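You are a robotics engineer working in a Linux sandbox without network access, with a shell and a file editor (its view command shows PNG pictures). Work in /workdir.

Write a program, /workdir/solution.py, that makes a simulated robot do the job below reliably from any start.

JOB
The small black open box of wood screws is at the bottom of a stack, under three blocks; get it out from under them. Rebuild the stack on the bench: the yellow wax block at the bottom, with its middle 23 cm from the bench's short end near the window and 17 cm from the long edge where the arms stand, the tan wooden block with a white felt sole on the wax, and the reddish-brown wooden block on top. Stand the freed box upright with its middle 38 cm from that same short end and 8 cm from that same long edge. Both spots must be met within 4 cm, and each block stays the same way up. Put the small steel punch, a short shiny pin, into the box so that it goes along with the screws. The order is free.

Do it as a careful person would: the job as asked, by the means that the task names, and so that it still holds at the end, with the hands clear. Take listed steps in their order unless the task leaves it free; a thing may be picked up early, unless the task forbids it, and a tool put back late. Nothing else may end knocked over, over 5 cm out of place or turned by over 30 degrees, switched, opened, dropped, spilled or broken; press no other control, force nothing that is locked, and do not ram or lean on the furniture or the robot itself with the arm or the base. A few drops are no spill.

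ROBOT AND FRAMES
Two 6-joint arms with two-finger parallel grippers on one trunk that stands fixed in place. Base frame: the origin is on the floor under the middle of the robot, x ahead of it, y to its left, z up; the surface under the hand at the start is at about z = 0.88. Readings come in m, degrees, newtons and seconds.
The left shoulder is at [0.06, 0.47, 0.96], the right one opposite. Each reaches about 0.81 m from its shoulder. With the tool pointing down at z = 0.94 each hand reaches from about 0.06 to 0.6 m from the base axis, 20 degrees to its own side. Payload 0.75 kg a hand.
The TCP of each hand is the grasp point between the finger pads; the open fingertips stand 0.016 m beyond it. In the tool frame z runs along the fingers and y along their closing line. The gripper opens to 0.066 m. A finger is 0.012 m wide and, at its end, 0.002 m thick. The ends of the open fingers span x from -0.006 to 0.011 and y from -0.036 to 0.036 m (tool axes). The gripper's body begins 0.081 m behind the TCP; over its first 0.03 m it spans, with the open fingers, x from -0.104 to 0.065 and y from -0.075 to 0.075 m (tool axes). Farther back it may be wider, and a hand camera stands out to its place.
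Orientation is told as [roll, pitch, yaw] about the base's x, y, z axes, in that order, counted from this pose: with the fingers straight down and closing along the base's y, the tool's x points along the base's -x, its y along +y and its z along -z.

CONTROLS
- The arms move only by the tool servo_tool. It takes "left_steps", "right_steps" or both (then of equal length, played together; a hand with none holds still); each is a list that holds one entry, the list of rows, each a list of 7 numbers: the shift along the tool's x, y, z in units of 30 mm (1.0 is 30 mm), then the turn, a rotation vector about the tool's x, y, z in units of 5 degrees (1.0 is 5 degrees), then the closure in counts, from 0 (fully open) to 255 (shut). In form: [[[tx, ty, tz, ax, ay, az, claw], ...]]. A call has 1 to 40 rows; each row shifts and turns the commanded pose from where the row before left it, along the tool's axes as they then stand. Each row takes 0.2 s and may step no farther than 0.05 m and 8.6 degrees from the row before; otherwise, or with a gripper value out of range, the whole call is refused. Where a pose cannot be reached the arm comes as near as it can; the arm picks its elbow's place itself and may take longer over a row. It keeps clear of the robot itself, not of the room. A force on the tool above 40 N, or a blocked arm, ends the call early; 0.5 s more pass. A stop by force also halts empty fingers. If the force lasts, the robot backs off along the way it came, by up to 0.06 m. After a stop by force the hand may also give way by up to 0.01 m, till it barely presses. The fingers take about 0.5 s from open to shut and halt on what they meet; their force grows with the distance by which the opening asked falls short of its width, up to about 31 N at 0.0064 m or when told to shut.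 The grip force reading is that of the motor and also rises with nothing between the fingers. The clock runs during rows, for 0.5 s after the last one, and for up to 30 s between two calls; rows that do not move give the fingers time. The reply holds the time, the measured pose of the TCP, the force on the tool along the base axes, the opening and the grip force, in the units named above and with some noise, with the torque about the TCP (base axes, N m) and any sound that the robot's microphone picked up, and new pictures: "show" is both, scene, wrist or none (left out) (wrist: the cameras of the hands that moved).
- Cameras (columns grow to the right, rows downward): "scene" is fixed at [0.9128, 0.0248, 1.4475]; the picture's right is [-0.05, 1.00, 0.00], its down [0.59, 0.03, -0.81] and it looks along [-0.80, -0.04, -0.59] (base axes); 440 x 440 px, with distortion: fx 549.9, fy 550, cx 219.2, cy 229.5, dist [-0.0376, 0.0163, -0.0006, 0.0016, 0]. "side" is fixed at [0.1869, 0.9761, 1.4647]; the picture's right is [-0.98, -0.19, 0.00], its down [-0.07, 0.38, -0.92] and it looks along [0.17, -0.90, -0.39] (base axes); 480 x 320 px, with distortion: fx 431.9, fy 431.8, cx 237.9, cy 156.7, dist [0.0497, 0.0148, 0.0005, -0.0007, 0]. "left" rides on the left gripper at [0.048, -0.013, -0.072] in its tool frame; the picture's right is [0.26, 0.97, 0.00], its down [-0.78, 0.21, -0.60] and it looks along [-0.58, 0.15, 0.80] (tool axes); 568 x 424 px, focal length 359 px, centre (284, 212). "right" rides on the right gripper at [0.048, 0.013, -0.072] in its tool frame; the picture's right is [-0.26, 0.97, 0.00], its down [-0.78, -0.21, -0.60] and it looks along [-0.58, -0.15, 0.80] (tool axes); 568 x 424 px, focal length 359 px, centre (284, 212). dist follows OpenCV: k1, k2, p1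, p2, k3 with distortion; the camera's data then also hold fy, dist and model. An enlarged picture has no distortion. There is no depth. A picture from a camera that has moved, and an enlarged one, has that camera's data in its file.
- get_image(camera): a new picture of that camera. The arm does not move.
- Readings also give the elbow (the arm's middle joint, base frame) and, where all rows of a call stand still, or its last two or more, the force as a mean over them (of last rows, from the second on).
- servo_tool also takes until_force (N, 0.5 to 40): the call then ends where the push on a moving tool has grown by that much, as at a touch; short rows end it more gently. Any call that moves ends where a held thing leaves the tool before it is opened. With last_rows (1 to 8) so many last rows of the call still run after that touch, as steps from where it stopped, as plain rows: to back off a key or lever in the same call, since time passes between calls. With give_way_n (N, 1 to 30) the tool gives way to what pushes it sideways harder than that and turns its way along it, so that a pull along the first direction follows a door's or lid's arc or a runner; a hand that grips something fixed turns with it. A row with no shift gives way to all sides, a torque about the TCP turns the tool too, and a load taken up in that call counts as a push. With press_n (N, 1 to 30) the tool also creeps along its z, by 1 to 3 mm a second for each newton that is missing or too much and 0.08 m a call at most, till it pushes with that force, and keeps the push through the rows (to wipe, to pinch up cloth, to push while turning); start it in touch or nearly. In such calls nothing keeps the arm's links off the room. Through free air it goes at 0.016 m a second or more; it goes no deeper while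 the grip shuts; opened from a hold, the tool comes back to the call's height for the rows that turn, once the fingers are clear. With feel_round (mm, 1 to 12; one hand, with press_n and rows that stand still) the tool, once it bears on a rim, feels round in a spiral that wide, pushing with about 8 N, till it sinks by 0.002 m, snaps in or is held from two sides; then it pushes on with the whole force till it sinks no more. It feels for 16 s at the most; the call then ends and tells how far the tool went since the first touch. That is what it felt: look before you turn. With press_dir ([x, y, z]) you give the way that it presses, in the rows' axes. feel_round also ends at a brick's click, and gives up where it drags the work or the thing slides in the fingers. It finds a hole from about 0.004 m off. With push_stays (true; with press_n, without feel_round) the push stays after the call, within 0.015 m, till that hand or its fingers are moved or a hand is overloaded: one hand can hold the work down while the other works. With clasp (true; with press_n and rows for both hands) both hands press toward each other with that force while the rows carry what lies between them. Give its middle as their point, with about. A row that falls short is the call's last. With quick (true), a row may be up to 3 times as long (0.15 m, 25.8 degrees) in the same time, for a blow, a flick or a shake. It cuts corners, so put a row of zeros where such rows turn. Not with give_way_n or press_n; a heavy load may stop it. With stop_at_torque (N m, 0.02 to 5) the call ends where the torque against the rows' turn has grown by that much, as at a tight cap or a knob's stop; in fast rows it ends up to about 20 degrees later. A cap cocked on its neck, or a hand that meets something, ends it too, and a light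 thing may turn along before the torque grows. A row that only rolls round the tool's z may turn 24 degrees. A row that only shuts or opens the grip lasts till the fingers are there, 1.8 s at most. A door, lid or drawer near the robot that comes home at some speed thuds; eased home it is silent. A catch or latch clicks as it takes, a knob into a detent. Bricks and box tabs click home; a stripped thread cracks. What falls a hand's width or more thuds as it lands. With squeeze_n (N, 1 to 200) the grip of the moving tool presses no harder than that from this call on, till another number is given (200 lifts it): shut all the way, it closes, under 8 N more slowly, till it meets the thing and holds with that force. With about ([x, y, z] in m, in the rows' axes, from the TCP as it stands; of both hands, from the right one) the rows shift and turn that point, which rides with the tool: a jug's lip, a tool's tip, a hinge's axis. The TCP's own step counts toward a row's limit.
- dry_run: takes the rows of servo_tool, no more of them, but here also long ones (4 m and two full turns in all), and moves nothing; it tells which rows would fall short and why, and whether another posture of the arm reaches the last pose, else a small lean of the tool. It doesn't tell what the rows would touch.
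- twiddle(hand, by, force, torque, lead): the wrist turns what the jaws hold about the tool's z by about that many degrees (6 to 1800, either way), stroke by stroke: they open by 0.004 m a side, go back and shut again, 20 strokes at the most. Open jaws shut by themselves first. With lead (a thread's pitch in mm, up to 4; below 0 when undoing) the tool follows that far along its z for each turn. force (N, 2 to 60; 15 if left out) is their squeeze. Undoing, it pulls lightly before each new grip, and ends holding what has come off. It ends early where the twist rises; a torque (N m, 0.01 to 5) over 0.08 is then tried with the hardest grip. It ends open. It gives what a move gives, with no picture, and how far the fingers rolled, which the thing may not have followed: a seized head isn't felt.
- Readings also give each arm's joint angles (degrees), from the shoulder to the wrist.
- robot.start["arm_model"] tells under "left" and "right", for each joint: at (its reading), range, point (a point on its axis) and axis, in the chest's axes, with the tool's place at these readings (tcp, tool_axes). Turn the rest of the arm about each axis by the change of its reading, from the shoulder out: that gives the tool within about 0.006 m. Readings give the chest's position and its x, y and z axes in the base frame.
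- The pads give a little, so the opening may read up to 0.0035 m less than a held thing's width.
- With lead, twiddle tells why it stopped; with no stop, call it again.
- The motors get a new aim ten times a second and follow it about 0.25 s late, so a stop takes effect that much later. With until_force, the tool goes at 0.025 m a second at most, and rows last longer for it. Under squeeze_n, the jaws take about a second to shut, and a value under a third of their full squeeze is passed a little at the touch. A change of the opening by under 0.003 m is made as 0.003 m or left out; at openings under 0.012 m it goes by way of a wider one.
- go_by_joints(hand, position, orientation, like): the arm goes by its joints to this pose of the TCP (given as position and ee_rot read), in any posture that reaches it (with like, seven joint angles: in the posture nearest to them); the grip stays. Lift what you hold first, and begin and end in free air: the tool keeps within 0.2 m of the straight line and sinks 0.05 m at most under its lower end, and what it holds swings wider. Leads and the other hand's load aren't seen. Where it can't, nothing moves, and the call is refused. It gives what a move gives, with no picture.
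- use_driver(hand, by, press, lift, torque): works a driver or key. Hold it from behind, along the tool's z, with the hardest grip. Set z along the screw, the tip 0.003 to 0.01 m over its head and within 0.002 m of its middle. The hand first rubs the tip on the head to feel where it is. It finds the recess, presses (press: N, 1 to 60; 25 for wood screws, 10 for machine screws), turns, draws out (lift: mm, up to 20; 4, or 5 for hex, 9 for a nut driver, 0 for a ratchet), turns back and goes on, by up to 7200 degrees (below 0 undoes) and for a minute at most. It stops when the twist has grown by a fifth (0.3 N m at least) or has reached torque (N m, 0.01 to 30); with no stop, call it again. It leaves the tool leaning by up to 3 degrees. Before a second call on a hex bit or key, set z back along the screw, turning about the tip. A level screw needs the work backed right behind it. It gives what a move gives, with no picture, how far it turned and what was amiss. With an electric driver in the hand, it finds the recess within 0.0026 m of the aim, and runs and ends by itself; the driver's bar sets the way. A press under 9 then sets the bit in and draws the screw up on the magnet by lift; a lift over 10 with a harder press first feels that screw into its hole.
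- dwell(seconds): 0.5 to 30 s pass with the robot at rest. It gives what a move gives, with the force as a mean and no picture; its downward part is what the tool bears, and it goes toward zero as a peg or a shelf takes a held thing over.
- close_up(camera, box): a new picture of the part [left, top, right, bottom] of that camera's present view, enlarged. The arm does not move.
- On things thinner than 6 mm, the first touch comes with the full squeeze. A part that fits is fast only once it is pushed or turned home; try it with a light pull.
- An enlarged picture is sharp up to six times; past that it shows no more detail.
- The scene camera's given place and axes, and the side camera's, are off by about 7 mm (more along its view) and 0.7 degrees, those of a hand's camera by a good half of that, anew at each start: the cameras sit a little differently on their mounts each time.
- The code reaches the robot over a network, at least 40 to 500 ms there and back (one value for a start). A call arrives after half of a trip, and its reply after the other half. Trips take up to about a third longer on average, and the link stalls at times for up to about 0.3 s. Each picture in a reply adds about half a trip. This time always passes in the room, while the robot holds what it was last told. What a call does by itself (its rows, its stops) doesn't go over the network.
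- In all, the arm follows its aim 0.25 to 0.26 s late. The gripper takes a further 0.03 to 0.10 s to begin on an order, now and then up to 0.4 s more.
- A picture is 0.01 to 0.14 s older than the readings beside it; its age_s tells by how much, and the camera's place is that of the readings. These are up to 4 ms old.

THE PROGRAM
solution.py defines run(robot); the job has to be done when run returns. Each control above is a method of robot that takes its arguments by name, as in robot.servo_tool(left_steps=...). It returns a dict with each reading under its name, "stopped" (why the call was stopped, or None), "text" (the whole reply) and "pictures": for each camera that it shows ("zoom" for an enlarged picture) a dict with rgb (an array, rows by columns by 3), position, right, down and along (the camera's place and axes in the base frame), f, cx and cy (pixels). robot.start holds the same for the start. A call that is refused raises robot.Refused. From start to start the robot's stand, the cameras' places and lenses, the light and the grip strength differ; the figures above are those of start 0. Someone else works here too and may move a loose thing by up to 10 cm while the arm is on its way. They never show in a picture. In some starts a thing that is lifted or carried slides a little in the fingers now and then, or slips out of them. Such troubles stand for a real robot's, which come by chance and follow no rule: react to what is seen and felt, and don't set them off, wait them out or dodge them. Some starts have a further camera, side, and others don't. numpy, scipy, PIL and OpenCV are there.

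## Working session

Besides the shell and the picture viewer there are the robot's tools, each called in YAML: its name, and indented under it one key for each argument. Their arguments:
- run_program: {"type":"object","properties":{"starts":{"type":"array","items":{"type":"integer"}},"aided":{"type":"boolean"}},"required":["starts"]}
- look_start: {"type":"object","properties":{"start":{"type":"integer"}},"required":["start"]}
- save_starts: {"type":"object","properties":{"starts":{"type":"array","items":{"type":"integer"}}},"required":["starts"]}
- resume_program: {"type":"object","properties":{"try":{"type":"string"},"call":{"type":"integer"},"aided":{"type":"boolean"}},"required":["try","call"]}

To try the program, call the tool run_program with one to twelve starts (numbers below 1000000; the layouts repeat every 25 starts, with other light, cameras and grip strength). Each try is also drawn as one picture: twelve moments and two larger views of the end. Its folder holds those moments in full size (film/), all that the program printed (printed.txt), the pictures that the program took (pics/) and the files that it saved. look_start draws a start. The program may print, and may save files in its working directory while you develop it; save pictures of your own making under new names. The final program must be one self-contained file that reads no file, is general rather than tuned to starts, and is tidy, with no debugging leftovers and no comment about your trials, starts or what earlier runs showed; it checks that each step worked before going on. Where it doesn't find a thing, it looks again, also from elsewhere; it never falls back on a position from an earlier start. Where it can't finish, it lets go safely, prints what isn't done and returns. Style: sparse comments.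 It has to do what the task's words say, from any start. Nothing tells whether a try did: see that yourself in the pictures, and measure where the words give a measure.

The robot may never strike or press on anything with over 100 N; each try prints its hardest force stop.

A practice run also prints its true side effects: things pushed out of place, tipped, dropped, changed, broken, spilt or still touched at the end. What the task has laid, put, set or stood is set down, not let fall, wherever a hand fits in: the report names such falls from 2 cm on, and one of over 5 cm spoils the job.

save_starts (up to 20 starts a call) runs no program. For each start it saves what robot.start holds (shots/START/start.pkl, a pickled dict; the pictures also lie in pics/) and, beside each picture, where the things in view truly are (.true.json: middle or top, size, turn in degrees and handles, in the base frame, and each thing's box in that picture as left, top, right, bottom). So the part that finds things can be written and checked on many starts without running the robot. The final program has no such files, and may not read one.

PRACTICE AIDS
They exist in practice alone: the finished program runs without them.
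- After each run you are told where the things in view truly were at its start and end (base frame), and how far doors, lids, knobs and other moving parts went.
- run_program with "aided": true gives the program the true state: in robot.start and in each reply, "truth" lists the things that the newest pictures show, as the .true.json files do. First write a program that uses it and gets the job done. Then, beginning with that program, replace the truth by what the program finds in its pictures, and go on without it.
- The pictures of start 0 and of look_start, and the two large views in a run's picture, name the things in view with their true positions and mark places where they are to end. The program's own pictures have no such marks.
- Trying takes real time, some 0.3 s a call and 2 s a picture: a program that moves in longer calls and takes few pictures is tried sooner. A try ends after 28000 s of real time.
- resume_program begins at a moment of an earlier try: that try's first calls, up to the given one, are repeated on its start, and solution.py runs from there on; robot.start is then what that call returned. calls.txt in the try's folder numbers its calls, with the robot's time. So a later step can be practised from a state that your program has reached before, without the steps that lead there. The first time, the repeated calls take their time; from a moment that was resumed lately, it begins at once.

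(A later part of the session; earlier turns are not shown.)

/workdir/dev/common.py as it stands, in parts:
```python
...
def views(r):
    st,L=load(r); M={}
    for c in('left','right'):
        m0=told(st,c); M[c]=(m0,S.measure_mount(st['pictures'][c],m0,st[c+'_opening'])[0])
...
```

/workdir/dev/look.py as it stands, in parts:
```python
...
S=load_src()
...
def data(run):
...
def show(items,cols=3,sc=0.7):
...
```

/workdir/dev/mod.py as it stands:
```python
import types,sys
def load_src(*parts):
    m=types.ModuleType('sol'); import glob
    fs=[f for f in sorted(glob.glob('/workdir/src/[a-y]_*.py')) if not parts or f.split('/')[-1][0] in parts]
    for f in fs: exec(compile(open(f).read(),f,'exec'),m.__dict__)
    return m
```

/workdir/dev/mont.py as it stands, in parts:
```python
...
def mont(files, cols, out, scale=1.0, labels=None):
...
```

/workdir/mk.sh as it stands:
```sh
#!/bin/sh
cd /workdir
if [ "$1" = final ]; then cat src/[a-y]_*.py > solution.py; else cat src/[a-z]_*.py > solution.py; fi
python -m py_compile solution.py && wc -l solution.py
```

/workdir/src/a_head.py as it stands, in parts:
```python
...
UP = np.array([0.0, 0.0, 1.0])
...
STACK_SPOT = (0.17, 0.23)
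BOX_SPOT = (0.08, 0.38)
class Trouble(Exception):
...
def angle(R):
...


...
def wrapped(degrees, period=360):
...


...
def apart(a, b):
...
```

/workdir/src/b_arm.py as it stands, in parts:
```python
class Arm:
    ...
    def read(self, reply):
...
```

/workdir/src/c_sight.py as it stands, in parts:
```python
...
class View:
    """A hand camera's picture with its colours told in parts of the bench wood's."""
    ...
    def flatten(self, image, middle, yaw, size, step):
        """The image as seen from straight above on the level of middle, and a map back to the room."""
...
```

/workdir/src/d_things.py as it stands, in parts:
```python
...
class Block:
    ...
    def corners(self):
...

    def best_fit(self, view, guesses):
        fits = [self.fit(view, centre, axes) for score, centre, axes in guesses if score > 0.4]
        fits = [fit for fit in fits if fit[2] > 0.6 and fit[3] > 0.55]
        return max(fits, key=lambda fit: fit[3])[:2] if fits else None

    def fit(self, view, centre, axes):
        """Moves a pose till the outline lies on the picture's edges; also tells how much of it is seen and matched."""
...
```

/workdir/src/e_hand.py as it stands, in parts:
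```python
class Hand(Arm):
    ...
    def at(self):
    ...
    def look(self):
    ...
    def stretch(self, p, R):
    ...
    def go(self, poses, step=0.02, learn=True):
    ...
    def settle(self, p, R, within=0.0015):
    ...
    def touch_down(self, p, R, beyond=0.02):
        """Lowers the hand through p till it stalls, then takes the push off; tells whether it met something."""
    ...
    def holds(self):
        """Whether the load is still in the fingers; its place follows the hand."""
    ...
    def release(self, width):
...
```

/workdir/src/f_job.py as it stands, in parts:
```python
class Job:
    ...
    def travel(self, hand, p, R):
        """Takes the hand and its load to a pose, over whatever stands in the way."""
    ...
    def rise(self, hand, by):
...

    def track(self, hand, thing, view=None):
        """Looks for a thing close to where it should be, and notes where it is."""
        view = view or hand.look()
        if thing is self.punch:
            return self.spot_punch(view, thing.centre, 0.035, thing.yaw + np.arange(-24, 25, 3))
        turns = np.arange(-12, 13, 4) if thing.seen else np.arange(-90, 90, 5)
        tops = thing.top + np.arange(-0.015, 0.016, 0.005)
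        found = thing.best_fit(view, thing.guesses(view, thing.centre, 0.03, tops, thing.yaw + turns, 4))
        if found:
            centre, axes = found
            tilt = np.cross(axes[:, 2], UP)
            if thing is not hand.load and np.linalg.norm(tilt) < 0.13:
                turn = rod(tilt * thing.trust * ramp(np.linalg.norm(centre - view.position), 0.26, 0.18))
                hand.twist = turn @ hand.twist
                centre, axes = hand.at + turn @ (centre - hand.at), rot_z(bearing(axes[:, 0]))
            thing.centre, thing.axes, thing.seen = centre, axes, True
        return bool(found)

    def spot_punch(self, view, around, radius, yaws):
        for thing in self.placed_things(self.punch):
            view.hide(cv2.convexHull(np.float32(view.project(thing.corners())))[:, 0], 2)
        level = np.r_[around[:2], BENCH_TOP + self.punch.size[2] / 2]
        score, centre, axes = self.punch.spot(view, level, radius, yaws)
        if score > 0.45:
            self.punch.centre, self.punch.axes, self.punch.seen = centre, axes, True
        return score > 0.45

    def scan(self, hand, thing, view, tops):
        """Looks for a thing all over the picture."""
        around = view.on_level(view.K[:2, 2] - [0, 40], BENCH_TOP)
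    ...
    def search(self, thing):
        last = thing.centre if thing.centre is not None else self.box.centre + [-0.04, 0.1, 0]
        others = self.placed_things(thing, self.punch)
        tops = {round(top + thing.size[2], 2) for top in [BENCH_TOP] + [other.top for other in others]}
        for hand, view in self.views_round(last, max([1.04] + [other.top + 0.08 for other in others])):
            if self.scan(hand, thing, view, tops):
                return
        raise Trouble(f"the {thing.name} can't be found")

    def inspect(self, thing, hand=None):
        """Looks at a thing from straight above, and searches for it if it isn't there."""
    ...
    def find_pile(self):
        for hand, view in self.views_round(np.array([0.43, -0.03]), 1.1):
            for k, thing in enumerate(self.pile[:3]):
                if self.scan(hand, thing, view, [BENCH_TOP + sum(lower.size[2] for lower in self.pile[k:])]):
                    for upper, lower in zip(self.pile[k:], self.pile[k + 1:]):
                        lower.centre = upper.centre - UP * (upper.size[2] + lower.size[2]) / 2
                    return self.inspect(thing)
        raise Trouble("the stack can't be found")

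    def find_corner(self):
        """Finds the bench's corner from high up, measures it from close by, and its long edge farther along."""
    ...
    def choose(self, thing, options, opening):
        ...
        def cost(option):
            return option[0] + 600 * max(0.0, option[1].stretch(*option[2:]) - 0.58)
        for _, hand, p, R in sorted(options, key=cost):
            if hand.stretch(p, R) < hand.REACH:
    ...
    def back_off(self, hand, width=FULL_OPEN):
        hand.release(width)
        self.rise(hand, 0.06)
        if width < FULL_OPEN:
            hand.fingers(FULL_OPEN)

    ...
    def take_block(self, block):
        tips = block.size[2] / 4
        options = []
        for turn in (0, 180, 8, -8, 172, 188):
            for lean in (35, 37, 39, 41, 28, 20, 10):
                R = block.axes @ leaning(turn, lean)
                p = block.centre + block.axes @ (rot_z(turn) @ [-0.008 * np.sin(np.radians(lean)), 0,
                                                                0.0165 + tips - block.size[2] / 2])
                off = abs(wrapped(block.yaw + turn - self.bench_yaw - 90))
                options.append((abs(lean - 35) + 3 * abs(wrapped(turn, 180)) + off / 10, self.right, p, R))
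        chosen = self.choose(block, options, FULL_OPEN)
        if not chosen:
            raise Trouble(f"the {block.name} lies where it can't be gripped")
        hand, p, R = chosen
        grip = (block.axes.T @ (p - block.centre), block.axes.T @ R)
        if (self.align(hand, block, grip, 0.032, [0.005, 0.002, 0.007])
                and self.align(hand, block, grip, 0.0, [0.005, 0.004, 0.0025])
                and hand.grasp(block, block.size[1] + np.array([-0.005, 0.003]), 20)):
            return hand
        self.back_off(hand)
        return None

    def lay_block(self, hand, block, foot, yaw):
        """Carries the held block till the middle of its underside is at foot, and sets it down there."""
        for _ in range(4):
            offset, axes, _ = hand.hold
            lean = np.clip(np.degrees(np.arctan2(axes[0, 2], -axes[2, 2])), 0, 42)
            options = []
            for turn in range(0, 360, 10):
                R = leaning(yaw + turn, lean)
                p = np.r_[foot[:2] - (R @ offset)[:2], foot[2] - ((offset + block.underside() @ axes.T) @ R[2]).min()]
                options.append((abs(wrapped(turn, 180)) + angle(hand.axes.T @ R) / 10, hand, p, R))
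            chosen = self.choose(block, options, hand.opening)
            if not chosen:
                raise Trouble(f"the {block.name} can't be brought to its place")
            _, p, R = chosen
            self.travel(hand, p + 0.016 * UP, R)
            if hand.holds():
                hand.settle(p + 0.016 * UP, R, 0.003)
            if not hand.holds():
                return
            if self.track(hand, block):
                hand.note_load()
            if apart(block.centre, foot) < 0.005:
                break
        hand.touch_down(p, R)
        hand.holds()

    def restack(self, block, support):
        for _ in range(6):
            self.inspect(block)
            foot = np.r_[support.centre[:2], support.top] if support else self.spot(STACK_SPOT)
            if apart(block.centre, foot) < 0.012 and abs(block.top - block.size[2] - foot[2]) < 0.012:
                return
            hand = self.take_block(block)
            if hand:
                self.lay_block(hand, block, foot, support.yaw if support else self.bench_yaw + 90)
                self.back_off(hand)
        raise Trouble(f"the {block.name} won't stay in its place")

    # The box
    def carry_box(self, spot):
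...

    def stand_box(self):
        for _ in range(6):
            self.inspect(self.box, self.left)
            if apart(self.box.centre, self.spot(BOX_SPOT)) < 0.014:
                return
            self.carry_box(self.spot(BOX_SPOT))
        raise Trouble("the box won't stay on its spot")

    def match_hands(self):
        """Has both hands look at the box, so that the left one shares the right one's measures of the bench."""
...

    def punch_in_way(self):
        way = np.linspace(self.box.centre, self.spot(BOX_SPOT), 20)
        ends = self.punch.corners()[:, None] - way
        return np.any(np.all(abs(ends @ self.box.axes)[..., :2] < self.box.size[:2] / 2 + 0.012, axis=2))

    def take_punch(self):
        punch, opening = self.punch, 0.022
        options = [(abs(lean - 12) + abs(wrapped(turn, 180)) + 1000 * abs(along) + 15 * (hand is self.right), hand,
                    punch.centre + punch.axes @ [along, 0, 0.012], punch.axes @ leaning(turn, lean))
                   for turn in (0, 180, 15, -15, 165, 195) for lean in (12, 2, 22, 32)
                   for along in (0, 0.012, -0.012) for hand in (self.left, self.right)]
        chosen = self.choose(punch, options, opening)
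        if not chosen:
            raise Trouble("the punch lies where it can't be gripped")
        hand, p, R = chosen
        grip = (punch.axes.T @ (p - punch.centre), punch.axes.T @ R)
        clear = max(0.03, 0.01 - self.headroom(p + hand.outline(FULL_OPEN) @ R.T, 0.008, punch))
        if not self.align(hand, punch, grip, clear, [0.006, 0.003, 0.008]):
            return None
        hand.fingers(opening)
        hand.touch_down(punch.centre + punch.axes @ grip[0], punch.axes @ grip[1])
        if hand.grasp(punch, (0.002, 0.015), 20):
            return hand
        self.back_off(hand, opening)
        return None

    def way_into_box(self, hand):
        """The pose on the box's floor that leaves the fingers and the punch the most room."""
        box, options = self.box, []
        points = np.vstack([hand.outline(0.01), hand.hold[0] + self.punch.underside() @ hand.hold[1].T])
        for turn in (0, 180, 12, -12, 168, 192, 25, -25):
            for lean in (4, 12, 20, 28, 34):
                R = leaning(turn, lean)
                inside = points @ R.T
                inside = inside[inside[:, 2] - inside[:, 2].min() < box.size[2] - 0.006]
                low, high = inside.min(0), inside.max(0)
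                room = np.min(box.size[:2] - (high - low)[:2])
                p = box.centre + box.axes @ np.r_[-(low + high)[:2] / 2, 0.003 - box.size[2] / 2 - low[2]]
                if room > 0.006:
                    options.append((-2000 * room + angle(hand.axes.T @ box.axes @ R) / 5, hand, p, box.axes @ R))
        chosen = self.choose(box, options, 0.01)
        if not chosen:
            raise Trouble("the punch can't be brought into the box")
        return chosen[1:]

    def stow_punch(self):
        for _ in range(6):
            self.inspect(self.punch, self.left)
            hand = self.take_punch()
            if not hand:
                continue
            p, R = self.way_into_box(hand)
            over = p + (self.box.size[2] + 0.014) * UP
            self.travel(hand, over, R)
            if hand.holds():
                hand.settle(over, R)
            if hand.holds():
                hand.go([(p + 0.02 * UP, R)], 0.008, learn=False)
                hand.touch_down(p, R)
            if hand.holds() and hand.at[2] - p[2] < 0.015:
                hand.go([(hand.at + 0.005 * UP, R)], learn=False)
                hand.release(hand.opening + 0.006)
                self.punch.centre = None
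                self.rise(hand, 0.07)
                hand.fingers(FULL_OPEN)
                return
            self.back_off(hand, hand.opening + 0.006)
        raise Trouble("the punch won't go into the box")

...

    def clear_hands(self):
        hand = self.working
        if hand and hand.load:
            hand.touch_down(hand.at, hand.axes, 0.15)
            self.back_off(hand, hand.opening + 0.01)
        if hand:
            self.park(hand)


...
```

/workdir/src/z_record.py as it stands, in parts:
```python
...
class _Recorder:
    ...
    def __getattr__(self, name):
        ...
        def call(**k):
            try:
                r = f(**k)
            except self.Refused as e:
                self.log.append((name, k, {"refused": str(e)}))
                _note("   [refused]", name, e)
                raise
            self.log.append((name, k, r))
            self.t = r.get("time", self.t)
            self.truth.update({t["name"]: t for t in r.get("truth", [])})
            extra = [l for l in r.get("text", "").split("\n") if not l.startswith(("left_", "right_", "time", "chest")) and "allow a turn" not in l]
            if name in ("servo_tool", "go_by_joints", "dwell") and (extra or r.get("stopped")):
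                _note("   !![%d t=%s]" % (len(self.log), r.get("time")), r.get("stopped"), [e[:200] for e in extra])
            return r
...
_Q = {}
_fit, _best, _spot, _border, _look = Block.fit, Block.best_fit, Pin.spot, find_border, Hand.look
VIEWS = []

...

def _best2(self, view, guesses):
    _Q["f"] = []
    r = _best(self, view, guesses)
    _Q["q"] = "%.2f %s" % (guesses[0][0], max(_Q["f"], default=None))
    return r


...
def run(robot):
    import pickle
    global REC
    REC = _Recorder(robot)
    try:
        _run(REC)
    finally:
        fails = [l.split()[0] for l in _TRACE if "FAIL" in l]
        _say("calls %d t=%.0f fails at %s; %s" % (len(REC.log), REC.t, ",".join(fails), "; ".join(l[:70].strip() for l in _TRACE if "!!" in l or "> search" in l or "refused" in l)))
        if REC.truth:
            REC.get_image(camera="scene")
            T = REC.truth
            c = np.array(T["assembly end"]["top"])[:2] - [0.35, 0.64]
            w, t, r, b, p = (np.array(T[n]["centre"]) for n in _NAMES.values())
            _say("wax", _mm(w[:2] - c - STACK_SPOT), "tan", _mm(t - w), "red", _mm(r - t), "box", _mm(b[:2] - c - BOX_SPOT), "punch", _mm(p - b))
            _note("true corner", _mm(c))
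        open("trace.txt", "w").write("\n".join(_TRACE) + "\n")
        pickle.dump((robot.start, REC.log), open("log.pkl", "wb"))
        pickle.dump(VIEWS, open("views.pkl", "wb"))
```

View /workdir/dev/o.png

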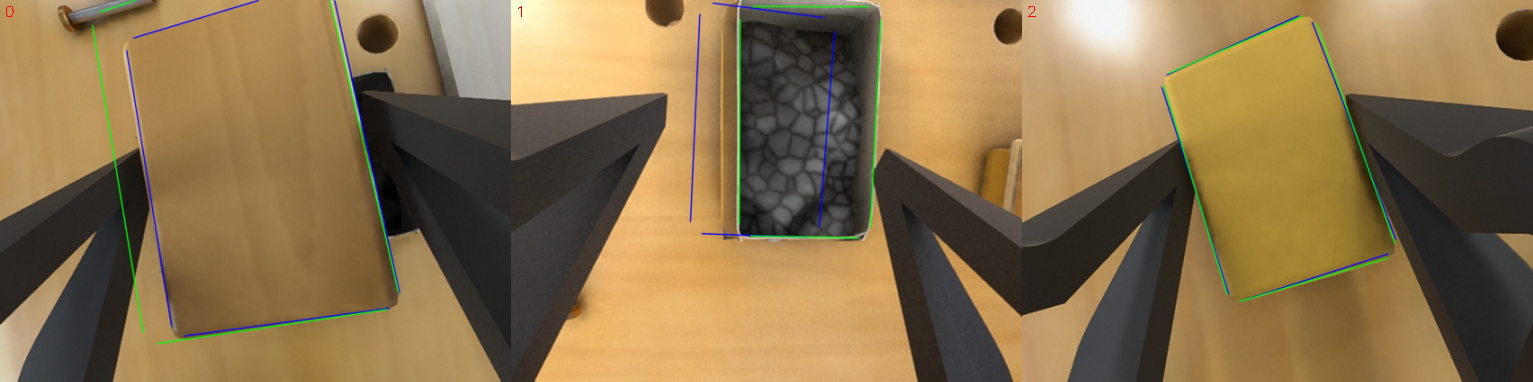

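```bash
cd /workdir && python - <<'E'
def sub(f,a,b):
    s=open(f).read(); assert s.count(a)==1,(f,a,s.count(a)); open(f,'w').write(s.replace(a,b))
D='src/d_things.py'; J='src/f_job.py'; Z='src/z_record.py'
sub(D,'''    def best_fit(self, view, guesses):
        fits = [self.fit(view, centre, axes) for score, centre, axes in guesses if score > 0.4]
        fits = [fit for fit in fits if fit[2] > 0.6 and fit[3] > 0.55]
        return max(fits, key=lambda fit: fit[3])[:2] if fits else None
''','''    def best_fit(self, view, guesses, expected):
        """The pose that fits best, if any does; one close to an expected place needs less proof."""
        starts = [guess[1:] for guess in guesses if guess[0] > 0.35]
        best = (0.55, None)
        for start in starts + [(self.centre, self.axes)] * expected:
            centre, axes, seen, match = self.fit(view, *start)
            match += 0.2 * expected * np.exp(-(np.linalg.norm(centre - self.centre) / 0.007) ** 2)
            if seen > 0.6 and match > best[0]:
                best = (match, (centre, axes))
        return best[1]
''')
sub(J,'''    def track(self, hand, thing, view=None):
        """Looks for a thing close to where it should be, and notes where it is."""
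        view = view or hand.look()
''','''    def track(self, hand, thing, view=None):
        """Looks for a thing close to where it should be, and notes where it is."""
        expected = thing.seen and not view
        view = view or hand.look()
''')
sub(J,"tops, thing.yaw + turns, 4))","tops, thing.yaw + turns, 4), expected)")
sub(J,'''            thing.centre, thing.axes, thing.seen = centre, axes, True
        return bool(found)
''','''            thing.centre, thing.axes, thing.seen = centre, axes, True
            if thing is not hand.load:
                self.note_pile(thing)
        return bool(found)

    def note_pile(self, top):
        """Takes the things not yet seen to lie under the one on top of them."""
        below = self.pile[self.pile.index(top):]
        for upper, lower in zip(below, below[1:]):
            centre = upper.centre - UP * (upper.size[2] + lower.size[2]) / 2
            if lower.seen or lower.centre is not None and np.linalg.norm(lower.centre - centre) > 0.025:
                break
            lower.centre = centre
''')
sub(J,'''                    for upper, lower in zip(self.pile[k:], self.pile[k + 1:]):
                        lower.centre = upper.centre - UP * (upper.size[2] + lower.size[2]) / 2
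''','')
sub(J,"self.box.centre + [-0.04, 0.1, 0]","self.box.centre")
sub(J,'''            return option[0] + 600 * max(0.0, option[1].stretch(*option[2:]) - 0.58)
''','''            hand, p, R = option[1:]
            return option[0] + 600 * max(0.0, hand.stretch(p, R) - 0.58) + angle(hand.watching.T @ R) / 10
''')
sub(J,'''                off = abs(wrapped(block.yaw + turn - self.bench_yaw - 90))
                options.append((abs(lean - 35) + 3 * abs(wrapped(turn, 180)) + off / 10, self.right, p, R))
''','''                options.append((abs(lean - 35) + 3 * abs(wrapped(turn, 180)), self.right, p, R))
''')
sub(J,"abs(wrapped(turn, 180)) + angle(hand.axes.T @ R) / 10, hand, p, R))","abs(wrapped(turn, 180)), hand, p, R))")
sub(J,'''            if not hand.holds():
                return
            if self.track(hand, block):''','''            if not hand.holds():
                return False
            if self.track(hand, block):''')
sub(J,'''        hand.touch_down(p, R)
        hand.holds()

    def restack(self, block, support):
        for _ in range(6):
            self.inspect(block)
            foot = np.r_[support.centre[:2], support.top] if support else self.spot(STACK_SPOT)
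            if apart(block.centre, foot) < 0.012 and abs(block.top - block.size[2] - foot[2]) < 0.012:
                return
            hand = self.take_block(block)
            if hand:
                self.lay_block(hand, block, foot, support.yaw if support else self.bench_yaw + 90)
                self.back_off(hand)
''','''        hand.touch_down(p, R)
        return hand.holds()

    def restack(self, block, support):
        laid = False
        for _ in range(7):
            self.inspect(block)
            foot = np.r_[support.centre[:2], support.top] if support else self.spot(STACK_SPOT)
            if laid and apart(block.centre, foot) < 0.012 and abs(block.top - block.size[2] - foot[2]) < 0.012:
                return
            hand = self.take_block(block)
            if hand:
                laid = self.lay_block(hand, block, foot, support.yaw if support else self.bench_yaw + 90)
                self.back_off(hand)
''')
# punch
s=open(J).read()
a=s.index("    def punch_in_way(self):"); b=s.index("    def take_punch(self):")
s=s[:a]+'''    def punch_gaps(self, spot):
        """How far the box stays from the punch on its way to a spot."""
        ends = self.punch.corners()[:, None] - np.linspace(self.box.centre, spot, 20)
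        return (abs(ends @ self.box.axes) - self.box.size / 2)[..., :2].max(2).min(0)

    def move_box_aside(self):
        spots = [self.spot(np.add(BOX_SPOT, [x, y])) for x in (0, 0.05, 0.1) for y in (0, 0.05, 0.1, 0.15)]
        for spot in sorted(spots, key=lambda spot: apart(spot, self.box.centre)):
            gaps = self.punch_gaps(spot)
            if gaps[-1] > 0.055 and gaps.min() > min(gaps[0] - 0.002, 0.01) and apart(spot, self.box.centre) > 0.03:
                return self.stand_box(spot)
        raise Trouble("the punch lies where it can't be gripped")

'''+s[b:]
s=s.replace('''        if not chosen:
            raise Trouble("the punch lies where it can't be gripped")
        hand, p, R = chosen
''','''        if not chosen:
            self.move_box_aside()
            return None
        hand, p, R = chosen
''')
s=s.replace("-2000 * room + angle(hand.axes.T @ box.axes @ R) / 5, hand","-2000 * room + angle(hand.axes.T @ box.axes @ R) / 10, hand")
a=s.index("    def stow_punch(self):"); b=s.index("    def clear_hands(self):")
s=s[:a]+'''    def lay_punch(self, hand):
        """Carries the held punch over the box and lays it on the bottom; tells whether it stayed there."""
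        rim = (self.box.size[2] + 0.014) * UP
        p, R = self.way_into_box(hand)
        for _ in range(4):
            self.travel(hand, p + rim, R)
            if hand.holds():
                hand.settle(p + rim, R, 0.003)
            if not hand.holds():
                return False
            if not self.track(hand, self.box):
                self.inspect(self.box, hand)
            p, R = self.way_into_box(hand)
            if apart(hand.at, p) < 0.008:
                break
        hand.settle(p + rim, R)
        hand.go([(p + 0.02 * UP, R)], 0.008, learn=False)
        hand.touch_down(p, R)
        if not hand.holds() or hand.at[2] - p[2] > 0.015:
            return False
        hand.go([(hand.at + 0.005 * UP, R)], learn=False)
        hand.release(hand.opening + 0.006)
        return True

    def stow_punch(self):
        for _ in range(6):
            self.inspect(self.punch, self.left)
            hand = self.take_punch()
            if hand:
                laid = self.lay_punch(hand)
                self.back_off(hand, min(hand.opening + 0.006, 0.011))
                if laid:
                    self.punch.centre = None
                    return
        raise Trouble("the punch won't go into the box")

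    # The whole job

    def do(self):
        self.find_pile()
        self.find_corner()
        for block, support in ((self.wax, None), (self.tan, self.wax), (self.red, self.tan)):
            self.restack(block, support)
        self.to_do.remove("rebuild the stack")
        self.match_hands()
        self.inspect(self.punch, self.left)
        if self.punch_gaps(self.spot(BOX_SPOT)).min() > 0.012:
            self.stand_box(self.spot(BOX_SPOT))
        self.stow_punch()
        self.to_do.remove("put the punch into the box")
        self.stand_box(self.spot(BOX_SPOT))
        self.to_do.remove("stand the box on its spot")

'''+s[b:]
s=s.replace('''    def stand_box(self):''','''    def stand_box(self, spot):''').replace('''            if apart(self.box.centre, self.spot(BOX_SPOT)) < 0.014:
                return
            self.carry_box(self.spot(BOX_SPOT))''','''            if apart(self.box.centre, spot) < 0.012:
                return
            self.carry_box(spot)''').replace("self.rise(hand, 0.06)","self.rise(hand, 0.07)")
open(J,'w').write(s)
sub(Z,'''def _best2(self, view, guesses):
    _Q["f"] = []
    r = _best(self, view, guesses)''','''def _best2(self, view, guesses, *a):
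    _Q["f"] = []
    _Q["prior"] = (self.name, self.centre, self.axes, self.seen, a)
    r = _best(self, view, guesses, *a)
    FITS.append((len(REC.log), *_Q["prior"], r))''')
sub(Z,"VIEWS = []","VIEWS, FITS = [], []")
sub(Z,'''        pickle.dump(VIEWS, open("views.pkl", "wb"))''','''        pickle.dump(VIEWS, open("views.pkl", "wb"))
        pickle.dump(FITS, open("fits.pkl", "wb"))''')
sub(Z,'''or "> search" in l or''','''or "> search" in l and "punch" not in l or''')
E
./mk.sh; df -h /workdir | tail -1; du -sh runs
```

```text
1230 solution.py
/dev/vda        252G  2.2G   79G   3% /
714M	runs
```

run_program:
  starts: [17,18,19,20,21,22,23,24]
  aided: true

```text
start 17: the program ran to its end; ended at 324 s after 166 calls; force stops 0; side effects: none; picture: runs/010_start17/film.png
truly, at the start (base frame, m): beeswax block middle [0.43, -0.02, 0.985], turned -90.0 degrees; assembly end top [0.575, 0.245, 0.88], turned -90.0 degrees; waxing block middle [0.43, -0.02, 0.961], turned -90.0 degrees; cherry block middle [0.43, -0.02, 0.94], turned -90.0 degrees; box of wood screws middle [0.43, -0.02, 0.906], turned 0.0 degrees; centre punch middle [0.354, 0.1, 0.885], turned -90.0 degrees; near stile middle [0.54, -0.042, 0.885], turned 180.0 degrees
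truly, at the end (base frame, m): beeswax block middle [0.391, -0.161, 0.892], turned -86.0 degrees; waxing block middle [0.39, -0.158, 0.916], turned -86.0 degrees; cherry block middle [0.391, -0.157, 0.936], turned -86.0 degrees; box of wood screws middle [0.294, -0.017, 0.906], turned 0.0 degrees; centre punch middle [0.249, -0.004, 0.911], turned -106.0 degrees; near stile middle [0.54, -0.042, 0.885], turned 180.0 degrees
Not done: stand the box on its spot; put the punch into the box (the punch can't be brought into the box).
calls 165 t=324 fails at 124,126,134; 126 t=220 > search box; 134 t=255 > search box
wax (-4 4) tan (-1 3 24) red (1 1 20) box (-11 -2) punch (-45 13 5)

start 18: the program ran to its end; ended at 444 s after 180 calls; force stops 0; side effects: centre punch is still touched; picture: runs/010_start18/film.png
truly, at the start (base frame, m): beeswax block middle [0.43, 0.03, 0.985], turned -90.0 degrees; assembly end top [0.575, 0.295, 0.88], turned -90.0 degrees; waxing block middle [0.43, 0.03, 0.961], turned -90.0 degrees; cherry block middle [0.43, 0.03, 0.94], turned -90.0 degrees; box of wood screws middle [0.43, 0.03, 0.906], turned 0.0 degrees; centre punch middle [0.354, 0.15, 0.885], turned -90.0 degrees; near stile middle [0.54, 0.008, 0.885], turned 180.0 degrees
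truly, at the end (base frame, m): beeswax block middle [0.397, -0.124, 0.892], turned -91.0 degrees; assembly end top [0.575, 0.295, 0.88], turned -90.0 degrees; waxing block middle [0.4, -0.12, 0.916], turned -92.0 degrees; cherry block middle [0.401, -0.117, 0.936], turned -91.0 degrees; box of wood screws middle [0.307, 0.02, 0.906], turned -1.0 degrees; centre punch middle [0.294, 0.279, 1.105], turned -101.0 degrees; back panel insert middle [0.605, 0.415, 0.9], turned -1.0 degrees; drying sticker middle [0.535, 0.515, 0.889], turned -90.0 degrees; back panel insert middle [0.621, 0.403, 0.903], turned 2.0 degrees; near stile middle [0.54, 0.008, 0.885], turned 180.0 degrees
Not done: stand the box on its spot; put the punch into the box (the box can't be made out from close by).
calls 179 t=443 fails at 155,157,159,159,159,165,167,167,167,173,175,175,175; 157 t=332 > search box; 165 t=372 > search box; 173 t=412 > search box
wax (2 -9) tan (3 4 24) red (1 3 20) box (2 -15) punch (-13 259 199)

start 19: the program ran to its end; ended at 348 s after 149 calls; force stops 0; side effects: centre punch is still touched; picture: runs/010_start19/film.png
truly, at the start (base frame, m): beeswax block middle [0.43, -0.02, 0.985], turned -90.0 degrees; assembly end top [0.575, 0.245, 0.88], turned -90.0 degrees; waxing block middle [0.43, -0.02, 0.961], turned -90.0 degrees; cherry block middle [0.43, -0.02, 0.94], turned -90.0 degrees; box of wood screws middle [0.43, -0.02, 0.906], turned 0.0 degrees; centre punch middle [0.354, 0.1, 0.885], turned -90.0 degrees; near stile middle [0.54, -0.042, 0.885], turned 180.0 degrees
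truly, at the end (base frame, m): beeswax block middle [0.393, -0.167, 0.892], turned -92.0 degrees; assembly end top [0.575, 0.245, 0.88], turned -90.0 degrees; waxing block middle [0.393, -0.163, 0.916], turned -92.0 degrees; cherry block middle [0.395, -0.162, 0.936], turned -92.0 degrees; box of wood screws middle [0.303, -0.017, 0.906], turned 0.0 degrees; centre punch middle [0.292, 0.285, 1.103], turned -99.0 degrees; drying sticker middle [0.535, 0.465, 0.889], turned -90.0 degrees; back panel insert middle [0.605, 0.365, 0.9], turned -1.0 degrees; back panel insert middle [0.621, 0.353, 0.903], turned 2.0 degrees; near stile middle [0.54, -0.042, 0.885], turned 180.0 degrees
Not done: stand the box on its spot; put the punch into the box (the box can't be made out from close by).
calls 148 t=347 fails at 125,127,135,143; 127 t=250 > search box; 135 t=286 > search box; 143 t=322 > search box
wax (-2 -2) tan (0 4 24) red (2 1 20) box (-2 -2) punch (-11 302 197)

start 20: the program ran to its end; ended at 300 s after 148 calls; force stops 0; side effects: centre punch is still touched; picture: runs/010_start20/film.png
truly, at the start (base frame, m): beeswax block middle [0.43, -0.02, 0.985], turned -90.0 degrees; assembly end top [0.575, 0.245, 0.88], turned -90.0 degrees; waxing block middle [0.43, -0.02, 0.961], turned -90.0 degrees; cherry block middle [0.43, -0.02, 0.94], turned -90.0 degrees; box of wood screws middle [0.43, -0.02, 0.906], turned 0.0 degrees; centre punch middle [0.354, 0.1, 0.885], turned -90.0 degrees; near stile middle [0.54, -0.043, 0.885], turned 180.0 degrees
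truly, at the end (base frame, m): beeswax block middle [0.395, -0.158, 0.892], turned -91.0 degrees; assembly end top [0.575, 0.245, 0.88], turned -90.0 degrees; waxing block middle [0.394, -0.156, 0.916], turned -91.0 degrees; cherry block middle [0.394, -0.156, 0.936], turned -91.0 degrees; box of wood screws middle [0.305, -0.015, 0.906], turned -1.0 degrees; centre punch middle [0.289, 0.285, 1.106], turned -94.0 degrees; back panel insert middle [0.605, 0.365, 0.9], turned -1.0 degrees; back panel insert middle [0.621, 0.353, 0.903], turned 2.0 degrees; near stile middle [0.54, -0.043, 0.885], turned 180.0 degrees
Not done: stand the box on its spot; put the punch into the box (the box can't be made out from close by).
calls 147 t=299 fails at 124,126,134,142; 126 t=208 > search box; 134 t=242 > search box; 142 t=276 > search box
wax (0 7) tan (-1 2 24) red (0 0 20) box (0 0) punch (-16 300 200)

start 21: the program ran to its end; ended at 203 s after 122 calls; force stops 0; side effects: none; picture: runs/010_start21/film.png
truly, at the start (base frame, m): beeswax block middle [0.48, -0.02, 0.985], turned -90.0 degrees; assembly end top [0.625, 0.245, 0.88], turned -90.0 degrees; waxing block middle [0.48, -0.02, 0.961], turned -90.0 degrees; cherry block middle [0.48, -0.02, 0.94], turned -90.0 degrees; box of wood screws middle [0.48, -0.02, 0.906], turned 0.0 degrees; centre punch middle [0.404, 0.1, 0.885], turned -90.0 degrees; near stile middle [0.59, -0.042, 0.885], turned 180.0 degrees
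truly, at the end (base frame, m): beeswax block middle [0.44, -0.151, 0.892], turned -88.0 degrees; assembly end top [0.625, 0.245, 0.88], turned -90.0 degrees; waxing block middle [0.441, -0.149, 0.916], turned -87.0 degrees; cherry block middle [0.444, -0.149, 0.936], turned -87.0 degrees; box of wood screws middle [0.48, -0.02, 0.906], turned 0.0 degrees; centre punch middle [0.419, 0.053, 0.885], turned 125.0 degrees; drying sticker middle [0.585, 0.465, 0.889], turned -90.0 degrees; back panel insert middle [0.655, 0.365, 0.9], turned -1.0 degrees; near stile middle [0.59, -0.042, 0.885], turned 180.0 degrees; back panel insert middle [0.671, 0.353, 0.903], turned 2.0 degrees
Not done: stand the box on its spot; put the punch into the box (the punch can't be brought into the box).
calls 121 t=203 fails at 90; 
wax (-5 14) tan (1 2 24) red (3 0 20) box (125 -5) punch (-61 73 -21)

start 22: the program ran to its end; ended at 356 s after 150 calls; force stops 0; side effects: centre punch is still touched; picture: runs/010_start22/film.png
truly, at the start (base frame, m): beeswax block middle [0.43, -0.02, 0.985], turned -90.0 degrees; assembly end top [0.575, 0.245, 0.88], turned -90.0 degrees; waxing block middle [0.43, -0.02, 0.961], turned -90.0 degrees; cherry block middle [0.43, -0.02, 0.94], turned -90.0 degrees; box of wood screws middle [0.43, -0.02, 0.906], turned 0.0 degrees; centre punch middle [0.354, 0.1, 0.885], turned -90.0 degrees; near stile middle [0.54, -0.042, 0.885], turned 180.0 degrees
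truly, at the end (base frame, m): beeswax block middle [0.391, -0.159, 0.892], turned -88.0 degrees; assembly end top [0.575, 0.245, 0.88], turned -90.0 degrees; waxing block middle [0.391, -0.157, 0.916], turned -88.0 degrees; cherry block middle [0.392, -0.156, 0.936], turned -87.0 degrees; box of wood screws middle [0.302, -0.018, 0.906], turned 0.0 degrees; centre punch middle [0.289, 0.283, 1.101], turned -100.0 degrees; drying sticker middle [0.535, 0.465, 0.889], turned -90.0 degrees; back panel insert middle [0.605, 0.365, 0.9], turned -1.0 degrees; back panel insert middle [0.621, 0.353, 0.903], turned 2.0 degrees; near stile middle [0.54, -0.042, 0.885], turned 180.0 degrees
Not done: stand the box on its spot; put the punch into the box (the box can't be made out from close by).
calls 149 t=355 fails at 126,128,136,144; 128 t=256 > search box; 136 t=293 > search box; 144 t=330 > search box
wax (-4 6) tan (0 2 24) red (1 1 20) box (-3 -3) punch (-13 301 195)

start 23: the program ran to its end; ended at 315 s after 153 calls; force stops 2, the hardest at 40 N; side effects: centre punch is still touched; picture: runs/010_start23/film.png
truly, at the start (base frame, m): beeswax block middle [0.48, -0.02, 0.985], turned -90.0 degrees; assembly end top [0.625, 0.245, 0.88], turned -90.0 degrees; waxing block middle [0.48, -0.02, 0.961], turned -90.0 degrees; cherry block middle [0.48, -0.02, 0.94], turned -90.0 degrees; box of wood screws middle [0.48, -0.02, 0.906], turned 0.0 degrees; centre punch middle [0.404, 0.1, 0.885], turned -90.0 degrees; near stile middle [0.59, -0.042, 0.885], turned 180.0 degrees
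truly, at the end (base frame, m): beeswax block middle [0.438, -0.157, 0.892], turned -85.0 degrees; assembly end top [0.625, 0.245, 0.88], turned -90.0 degrees; waxing block middle [0.44, -0.156, 0.916], turned -85.0 degrees; cherry block middle [0.438, -0.157, 0.936], turned -84.0 degrees; box of wood screws middle [0.351, -0.013, 0.906], turned 0.0 degrees; centre punch middle [0.278, 0.286, 1.096], turned -99.0 degrees; drying sticker middle [0.585, 0.465, 0.889], turned -90.0 degrees; back panel insert middle [0.655, 0.365, 0.9], turned -1.0 degrees; near stile middle [0.59, -0.042, 0.885], turned 180.0 degrees; back panel insert middle [0.671, 0.353, 0.903], turned 2.0 degrees
: 2, the hardest at 40 N']; !![106 t=185.8] None ['stops so far: 2, the hardest at 40 N']; !![107 t=186.8] None ['stops so far: 2, the hardest at 40 N']; !![108 t=189.0] None ['stops so far: 2, the hardest at 40 N']; !![109 t=191.4] None ['stops so far: 2, the hardest at 40 N']; !![110 t=193.2] None ['stops so far: 2, the hardest at 40 N']; !![111 t=194.8] None ['stops so far: 2, the hardest at 40 N']; !![113 t=198.4] None ['stops so far: 2, the hardest at 40 N']; !![115 t=200.7] None ['stops so far: 2, the hardest at 40 N']; !![116 t=201.9] None ['stops so far: 2, the hardest at 40 N']; !![117 t=203.1] None ['stops so far: 2, the hardest at 40 N']; !![119 t=204.7] None ['stops so far: 2, the hardest at 40 N']; !![120 t=206.5] None ['stops so far: 2, the hardest at 40 N']; !![121 t=207.7] None ['stops so far: 2, the hardest at 40 N']; !![122 t=208.9] None ['stops so far: 2, the hardest at 40 N']; !![123 t=210.1] None ['stops so far: 2, the hardest at 40 N']; !![124 t=211.3] None ['stops so far: 2, the hardest at 40 N']; !![125 t=212.3] None ['stops so far: 2, the hardest at 40 N']; !![126 t=214.6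] None ['stops so far: 2, the hardest at 40 N']; !![127 t=219.8] None ['stops so far: 2, the hardest at 40 N']; !![128 t=220.8] None ['stops so far: 2, the hardest at 40 N']; !![130 t=223.7] None ['stops so far: 2, the hardest at 40 N']; 131 t=224 > search box; !![132 t=232.8] None ['stops so far: 2, the hardest at 40 N']; !![133 t=234.6] None ['stops so far: 2, the hardest at 40 N']; !![134 t=239.2] None ['stops so far: 2, the hardest at 40 N']; !![136 t=247.4] None ['stops so far: 2, the hardest at 40 N']; !![137 t=256.0] None ['stops so far: 2, the hardest at 40 N']; !![138 t=257.8] None ['stops so far: 2, the hardest at 40 N']; 139 t=258 > search box; !![140 t=266.9] None ['stops so far: 2, the hardest at 40 N']; !![141 t=268.3] None ['stops so far: 2, the hardest at 40 N']; !![142 t=272.9] None ['stops so far: 2, the hardest at 40 N']; !![144 t=280.5] None ['stops so far: 2, the hardest at 40 N']; !![145 t=289.2] None ['stops so far: 2, the hardest at 40 N']; !![146 t=291.0] None ['stops so far: 2, the hardest at 40 N']; 147 t=291 > search box; !![148 t=300.1] None ['stops so far: 2, the hardest at 40 N']; !![149 t=301.5] None ['stops so far: 2, the hardest at 40 N']; !![150 t=306.2] None ['stops so far: 2, the hardest at 40 N']; !![152 t=314.4] None ['stops so far: 2, the hardest at 40 N']
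wax (-7 8) tan (2 1 24) red (-2 -1 20) box (-4 2) punch (-73 299 190)

start 24: the program ran to its end; ended at 45 s after 21 calls; force stops 0; side effects: none; picture: runs/010_start24/film.png
truly, at the start (base frame, m): beeswax block middle [0.43, -0.02, 0.985], turned -90.0 degrees; assembly end top [0.575, 0.245, 0.88], turned -90.0 degrees; waxing block middle [0.43, -0.02, 0.961], turned -90.0 degrees; cherry block middle [0.43, -0.02, 0.94], turned -90.0 degrees; box of wood screws middle [0.43, -0.02, 0.906], turned 0.0 degrees; centre punch middle [0.354, 0.1, 0.885], turned -90.0 degrees; near stile middle [0.54, -0.042, 0.885], turned 180.0 degrees
truly, at the end (base frame, m): beeswax block middle [0.43, -0.02, 0.985], turned -90.0 degrees; assembly end top [0.575, 0.245, 0.88], turned -90.0 degrees; waxing block middle [0.43, -0.02, 0.961], turned -90.0 degrees; cherry block middle [0.43, -0.02, 0.94], turned -90.0 degrees; box of wood screws middle [0.43, -0.02, 0.906], turned 0.0 degrees; centre punch middle [0.354, 0.1, 0.885], turned -90.0 degrees; drying sticker middle [0.535, 0.465, 0.889], turned -90.0 degrees; back panel insert middle [0.605, 0.365, 0.9], turned -1.0 degrees; back panel insert middle [0.621, 0.353, 0.903], turned 2.0 degrees; near stile middle [0.54, -0.042, 0.885], turned 180.0 degrees
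Not done: rebuild the stack; stand the box on its spot; put the punch into the box (the bench's corner can't be found).
calls 20 t=45 fails at ; 
wax (35 145) tan (0 0 -24) red (0 0 -21) box (125 -5) punch (-76 120 -21)
```

```bash
cd /workdir && sed -i 's/and "allow a turn" not in l\]/and "allow a turn" not in l and not l.startswith("stops so far")]/' src/z_record.py && cat runs/010_start24/trace.txt | cut -c1-150; echo; tail -n 16 runs/010_start21/trace.txt | cut -c1-150; echo; grep -v "None \['stops so" runs/010_start23/trace.txt | grep -B7 -A4 '!!' | cut -c1-230; cd dev; python - <<'E'
from look import *
(st,L),V,_=data('010_start24')
show([('010_start24',n) for n in sorted(V)[2:]]+[('010_start17',124),('010_start19',125),('010_start19',127),('010_start20',124)],4,0.55)
E
```

```text
3   track wax block r ok (422 -18 992) yaw 87 q 0.84 (0.83, 1.0) tw [-0.3 -0.4  0. ] err (-8 2 7) -3 tilt 0
3   scan wax block True 0.84 (0.83, 1.0)
5   track wax block r ok (427 -20 991) yaw 87 q 0.87 (0.84, 1.0) tw [-0.3 -1.7 -0. ] err (-3 0 6) -3 tilt 0
5 t=11 > find_corner 
7   border 0.91 (213 -381 880) -3.0
9   border 0.59 (225 -388 880) -7.5
11   border 0.61 (224 -380 880) -3.0
13   border 0.61 (226 -499 880) -6.0
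15   border 0.50 (199 -59 880) -9.0
17   border 0.97 (237 -378 880) -3.0
19   border 0.69 (224 -388 880) -7.5
19 t=42 > clear_hands 
true corner (225 -395)

90   track punch l FAIL (399 103 885) yaw 0 q 0.00 tw [-1.1  0.   0. ] err (-20 50 0) -34 tilt 86
90 t=158 > search punch
92   scan punch True 0.71
94   track punch l ok (424 51 885) yaw 36 q 0.69 tw [-1.1  0.   0. ] err (5 -2 0) 2 tilt 86
94 t=164 > stow_punch 
96   track punch l ok (424 51 885) yaw 36 q 0.70 tw [-1.1  0.   0. ] err (5 -2 0) 2 tilt 86
98   swing  True (396 83 1058)
100   track punch l ok (418 50 885) yaw 33 q 0.70 tw [-1.1  0.   0. ] err (-1 -3 0) -1 tilt 86
103   track punch l ok (417 51 885) yaw 36 q 0.72 tw [-1.1  0.   0. ] err (-2 -2 0) 2 tilt 86
103   align punch True h=0.051 at (417 51 949) lean 12
111   touch_down  True (1 -0 -4) open 22.9
112   grasp punch True 4.8 at (418 51 893)
112 t=187 > clear_hands 
115   touch_down  True (0 0 -0) open 4.8
120   swing  True (291 280 1104)
true corner (275 -395)

88   scan punch True 0.61
91   track punch l ok (409 102 885) yaw 0 q 0.73 tw [-0.7 -0.1  0. ] err (5 2 0) 0 tilt 86
91 t=162 > stand_box 
93   track box l ok (484 -22 901) yaw -0 q 0.84 (0.64, 1.0) tw [-1.3 -0.2 -0. ] err (4 -2 -5) -0 tilt 0
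95   track box l ok (483 -23 902) yaw -1 q 0.74 (0.71, 0.79) tw [-1.2 -0.7 -0. ] err (3 -3 -4) -1 tilt 0
95   align box True h=0.040 at (481 12 961) lean 31
98   grasp box True 2.7 at (480 12 919)
   !![102 t=177.1] stopped in row 2 (left hand): the force on the tool passed its limit at 40 N (the readings are from after the stop); the commanded pose is now the measured one ['stops so far: 1, the hardest at 40 N', 'stopped i
   !![103 t=178.3] stopped in row 3 (left hand): the force on the tool passed its limit at 40 N (the readings are from after the stop); the commanded pose is now the measured one ['stops so far: 2, the hardest at 40 N', 'stopped i
107   touch_down  True (6 -2 -1) open 2.9
112   track box l ok (357 -14 899) yaw -0 q 0.85 (0.67, 1.0) tw [-1.6 -0.6 -0. ] err (6 -1 -7) -0 tilt 0
112 t=195 > stow_punch 
114   track punch l ok (408 101 885) yaw 0 q 0.75 tw [-1.6 -0.6 -0. ] err (4 1 0) 0 tilt 86
```

View /workdir/dev/o.png

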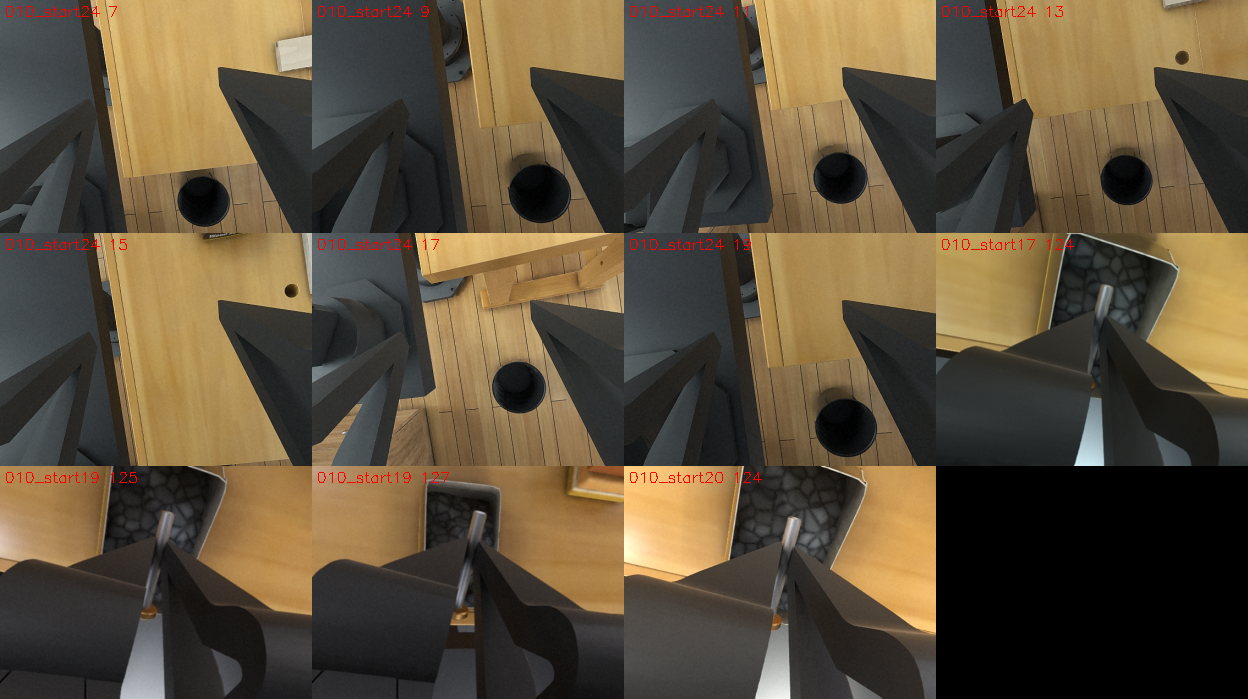

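```bash
cd /workdir/dev && cat > corners.py <<'E'
from look import *
import os
def cases():
    out=[]
    for d in sorted(glob.glob('/workdir/runs/*')):
        r=os.path.basename(d)
        if not os.path.exists(d+'/views.pkl'): continue
        (st,L),V,tr=data(r)
        b=[l.split() for l in tr if ' border ' in l]
        T={t['name']:t for t in st.get('truth',[])}
        if 'assembly end' not in T: continue
        c=np.r_[np.array(T['assembly end']['top'][:2])-[0.346,0.635],0.88]
        for l in b:
            n=int(l[0]); v,im,_=view(r,n); out.append((r,n,c,(L[n-1][2]['pictures']['right'],)+tuple(V[n][2:5])))
    return out
if __name__=='__main__':
    C=cases(); pickle.dump(C,open('corners.pkl','wb')); ims=[];labs=[]
    for r,n,c,a in C:
        v=S.View(*a)
        if n==9:
            f,_=v.flatten(v.colour*v.free[...,None],c+[0.02,0.01,0],0,150,0.001)
            ims.append(np.uint8(np.clip(f[...,::-1]*160,0,255))); labs.append(r[2:])
    mont(ims,7,'o.png',1.2,labs); print(len(C))
E
python corners.py
```

```text
40
```

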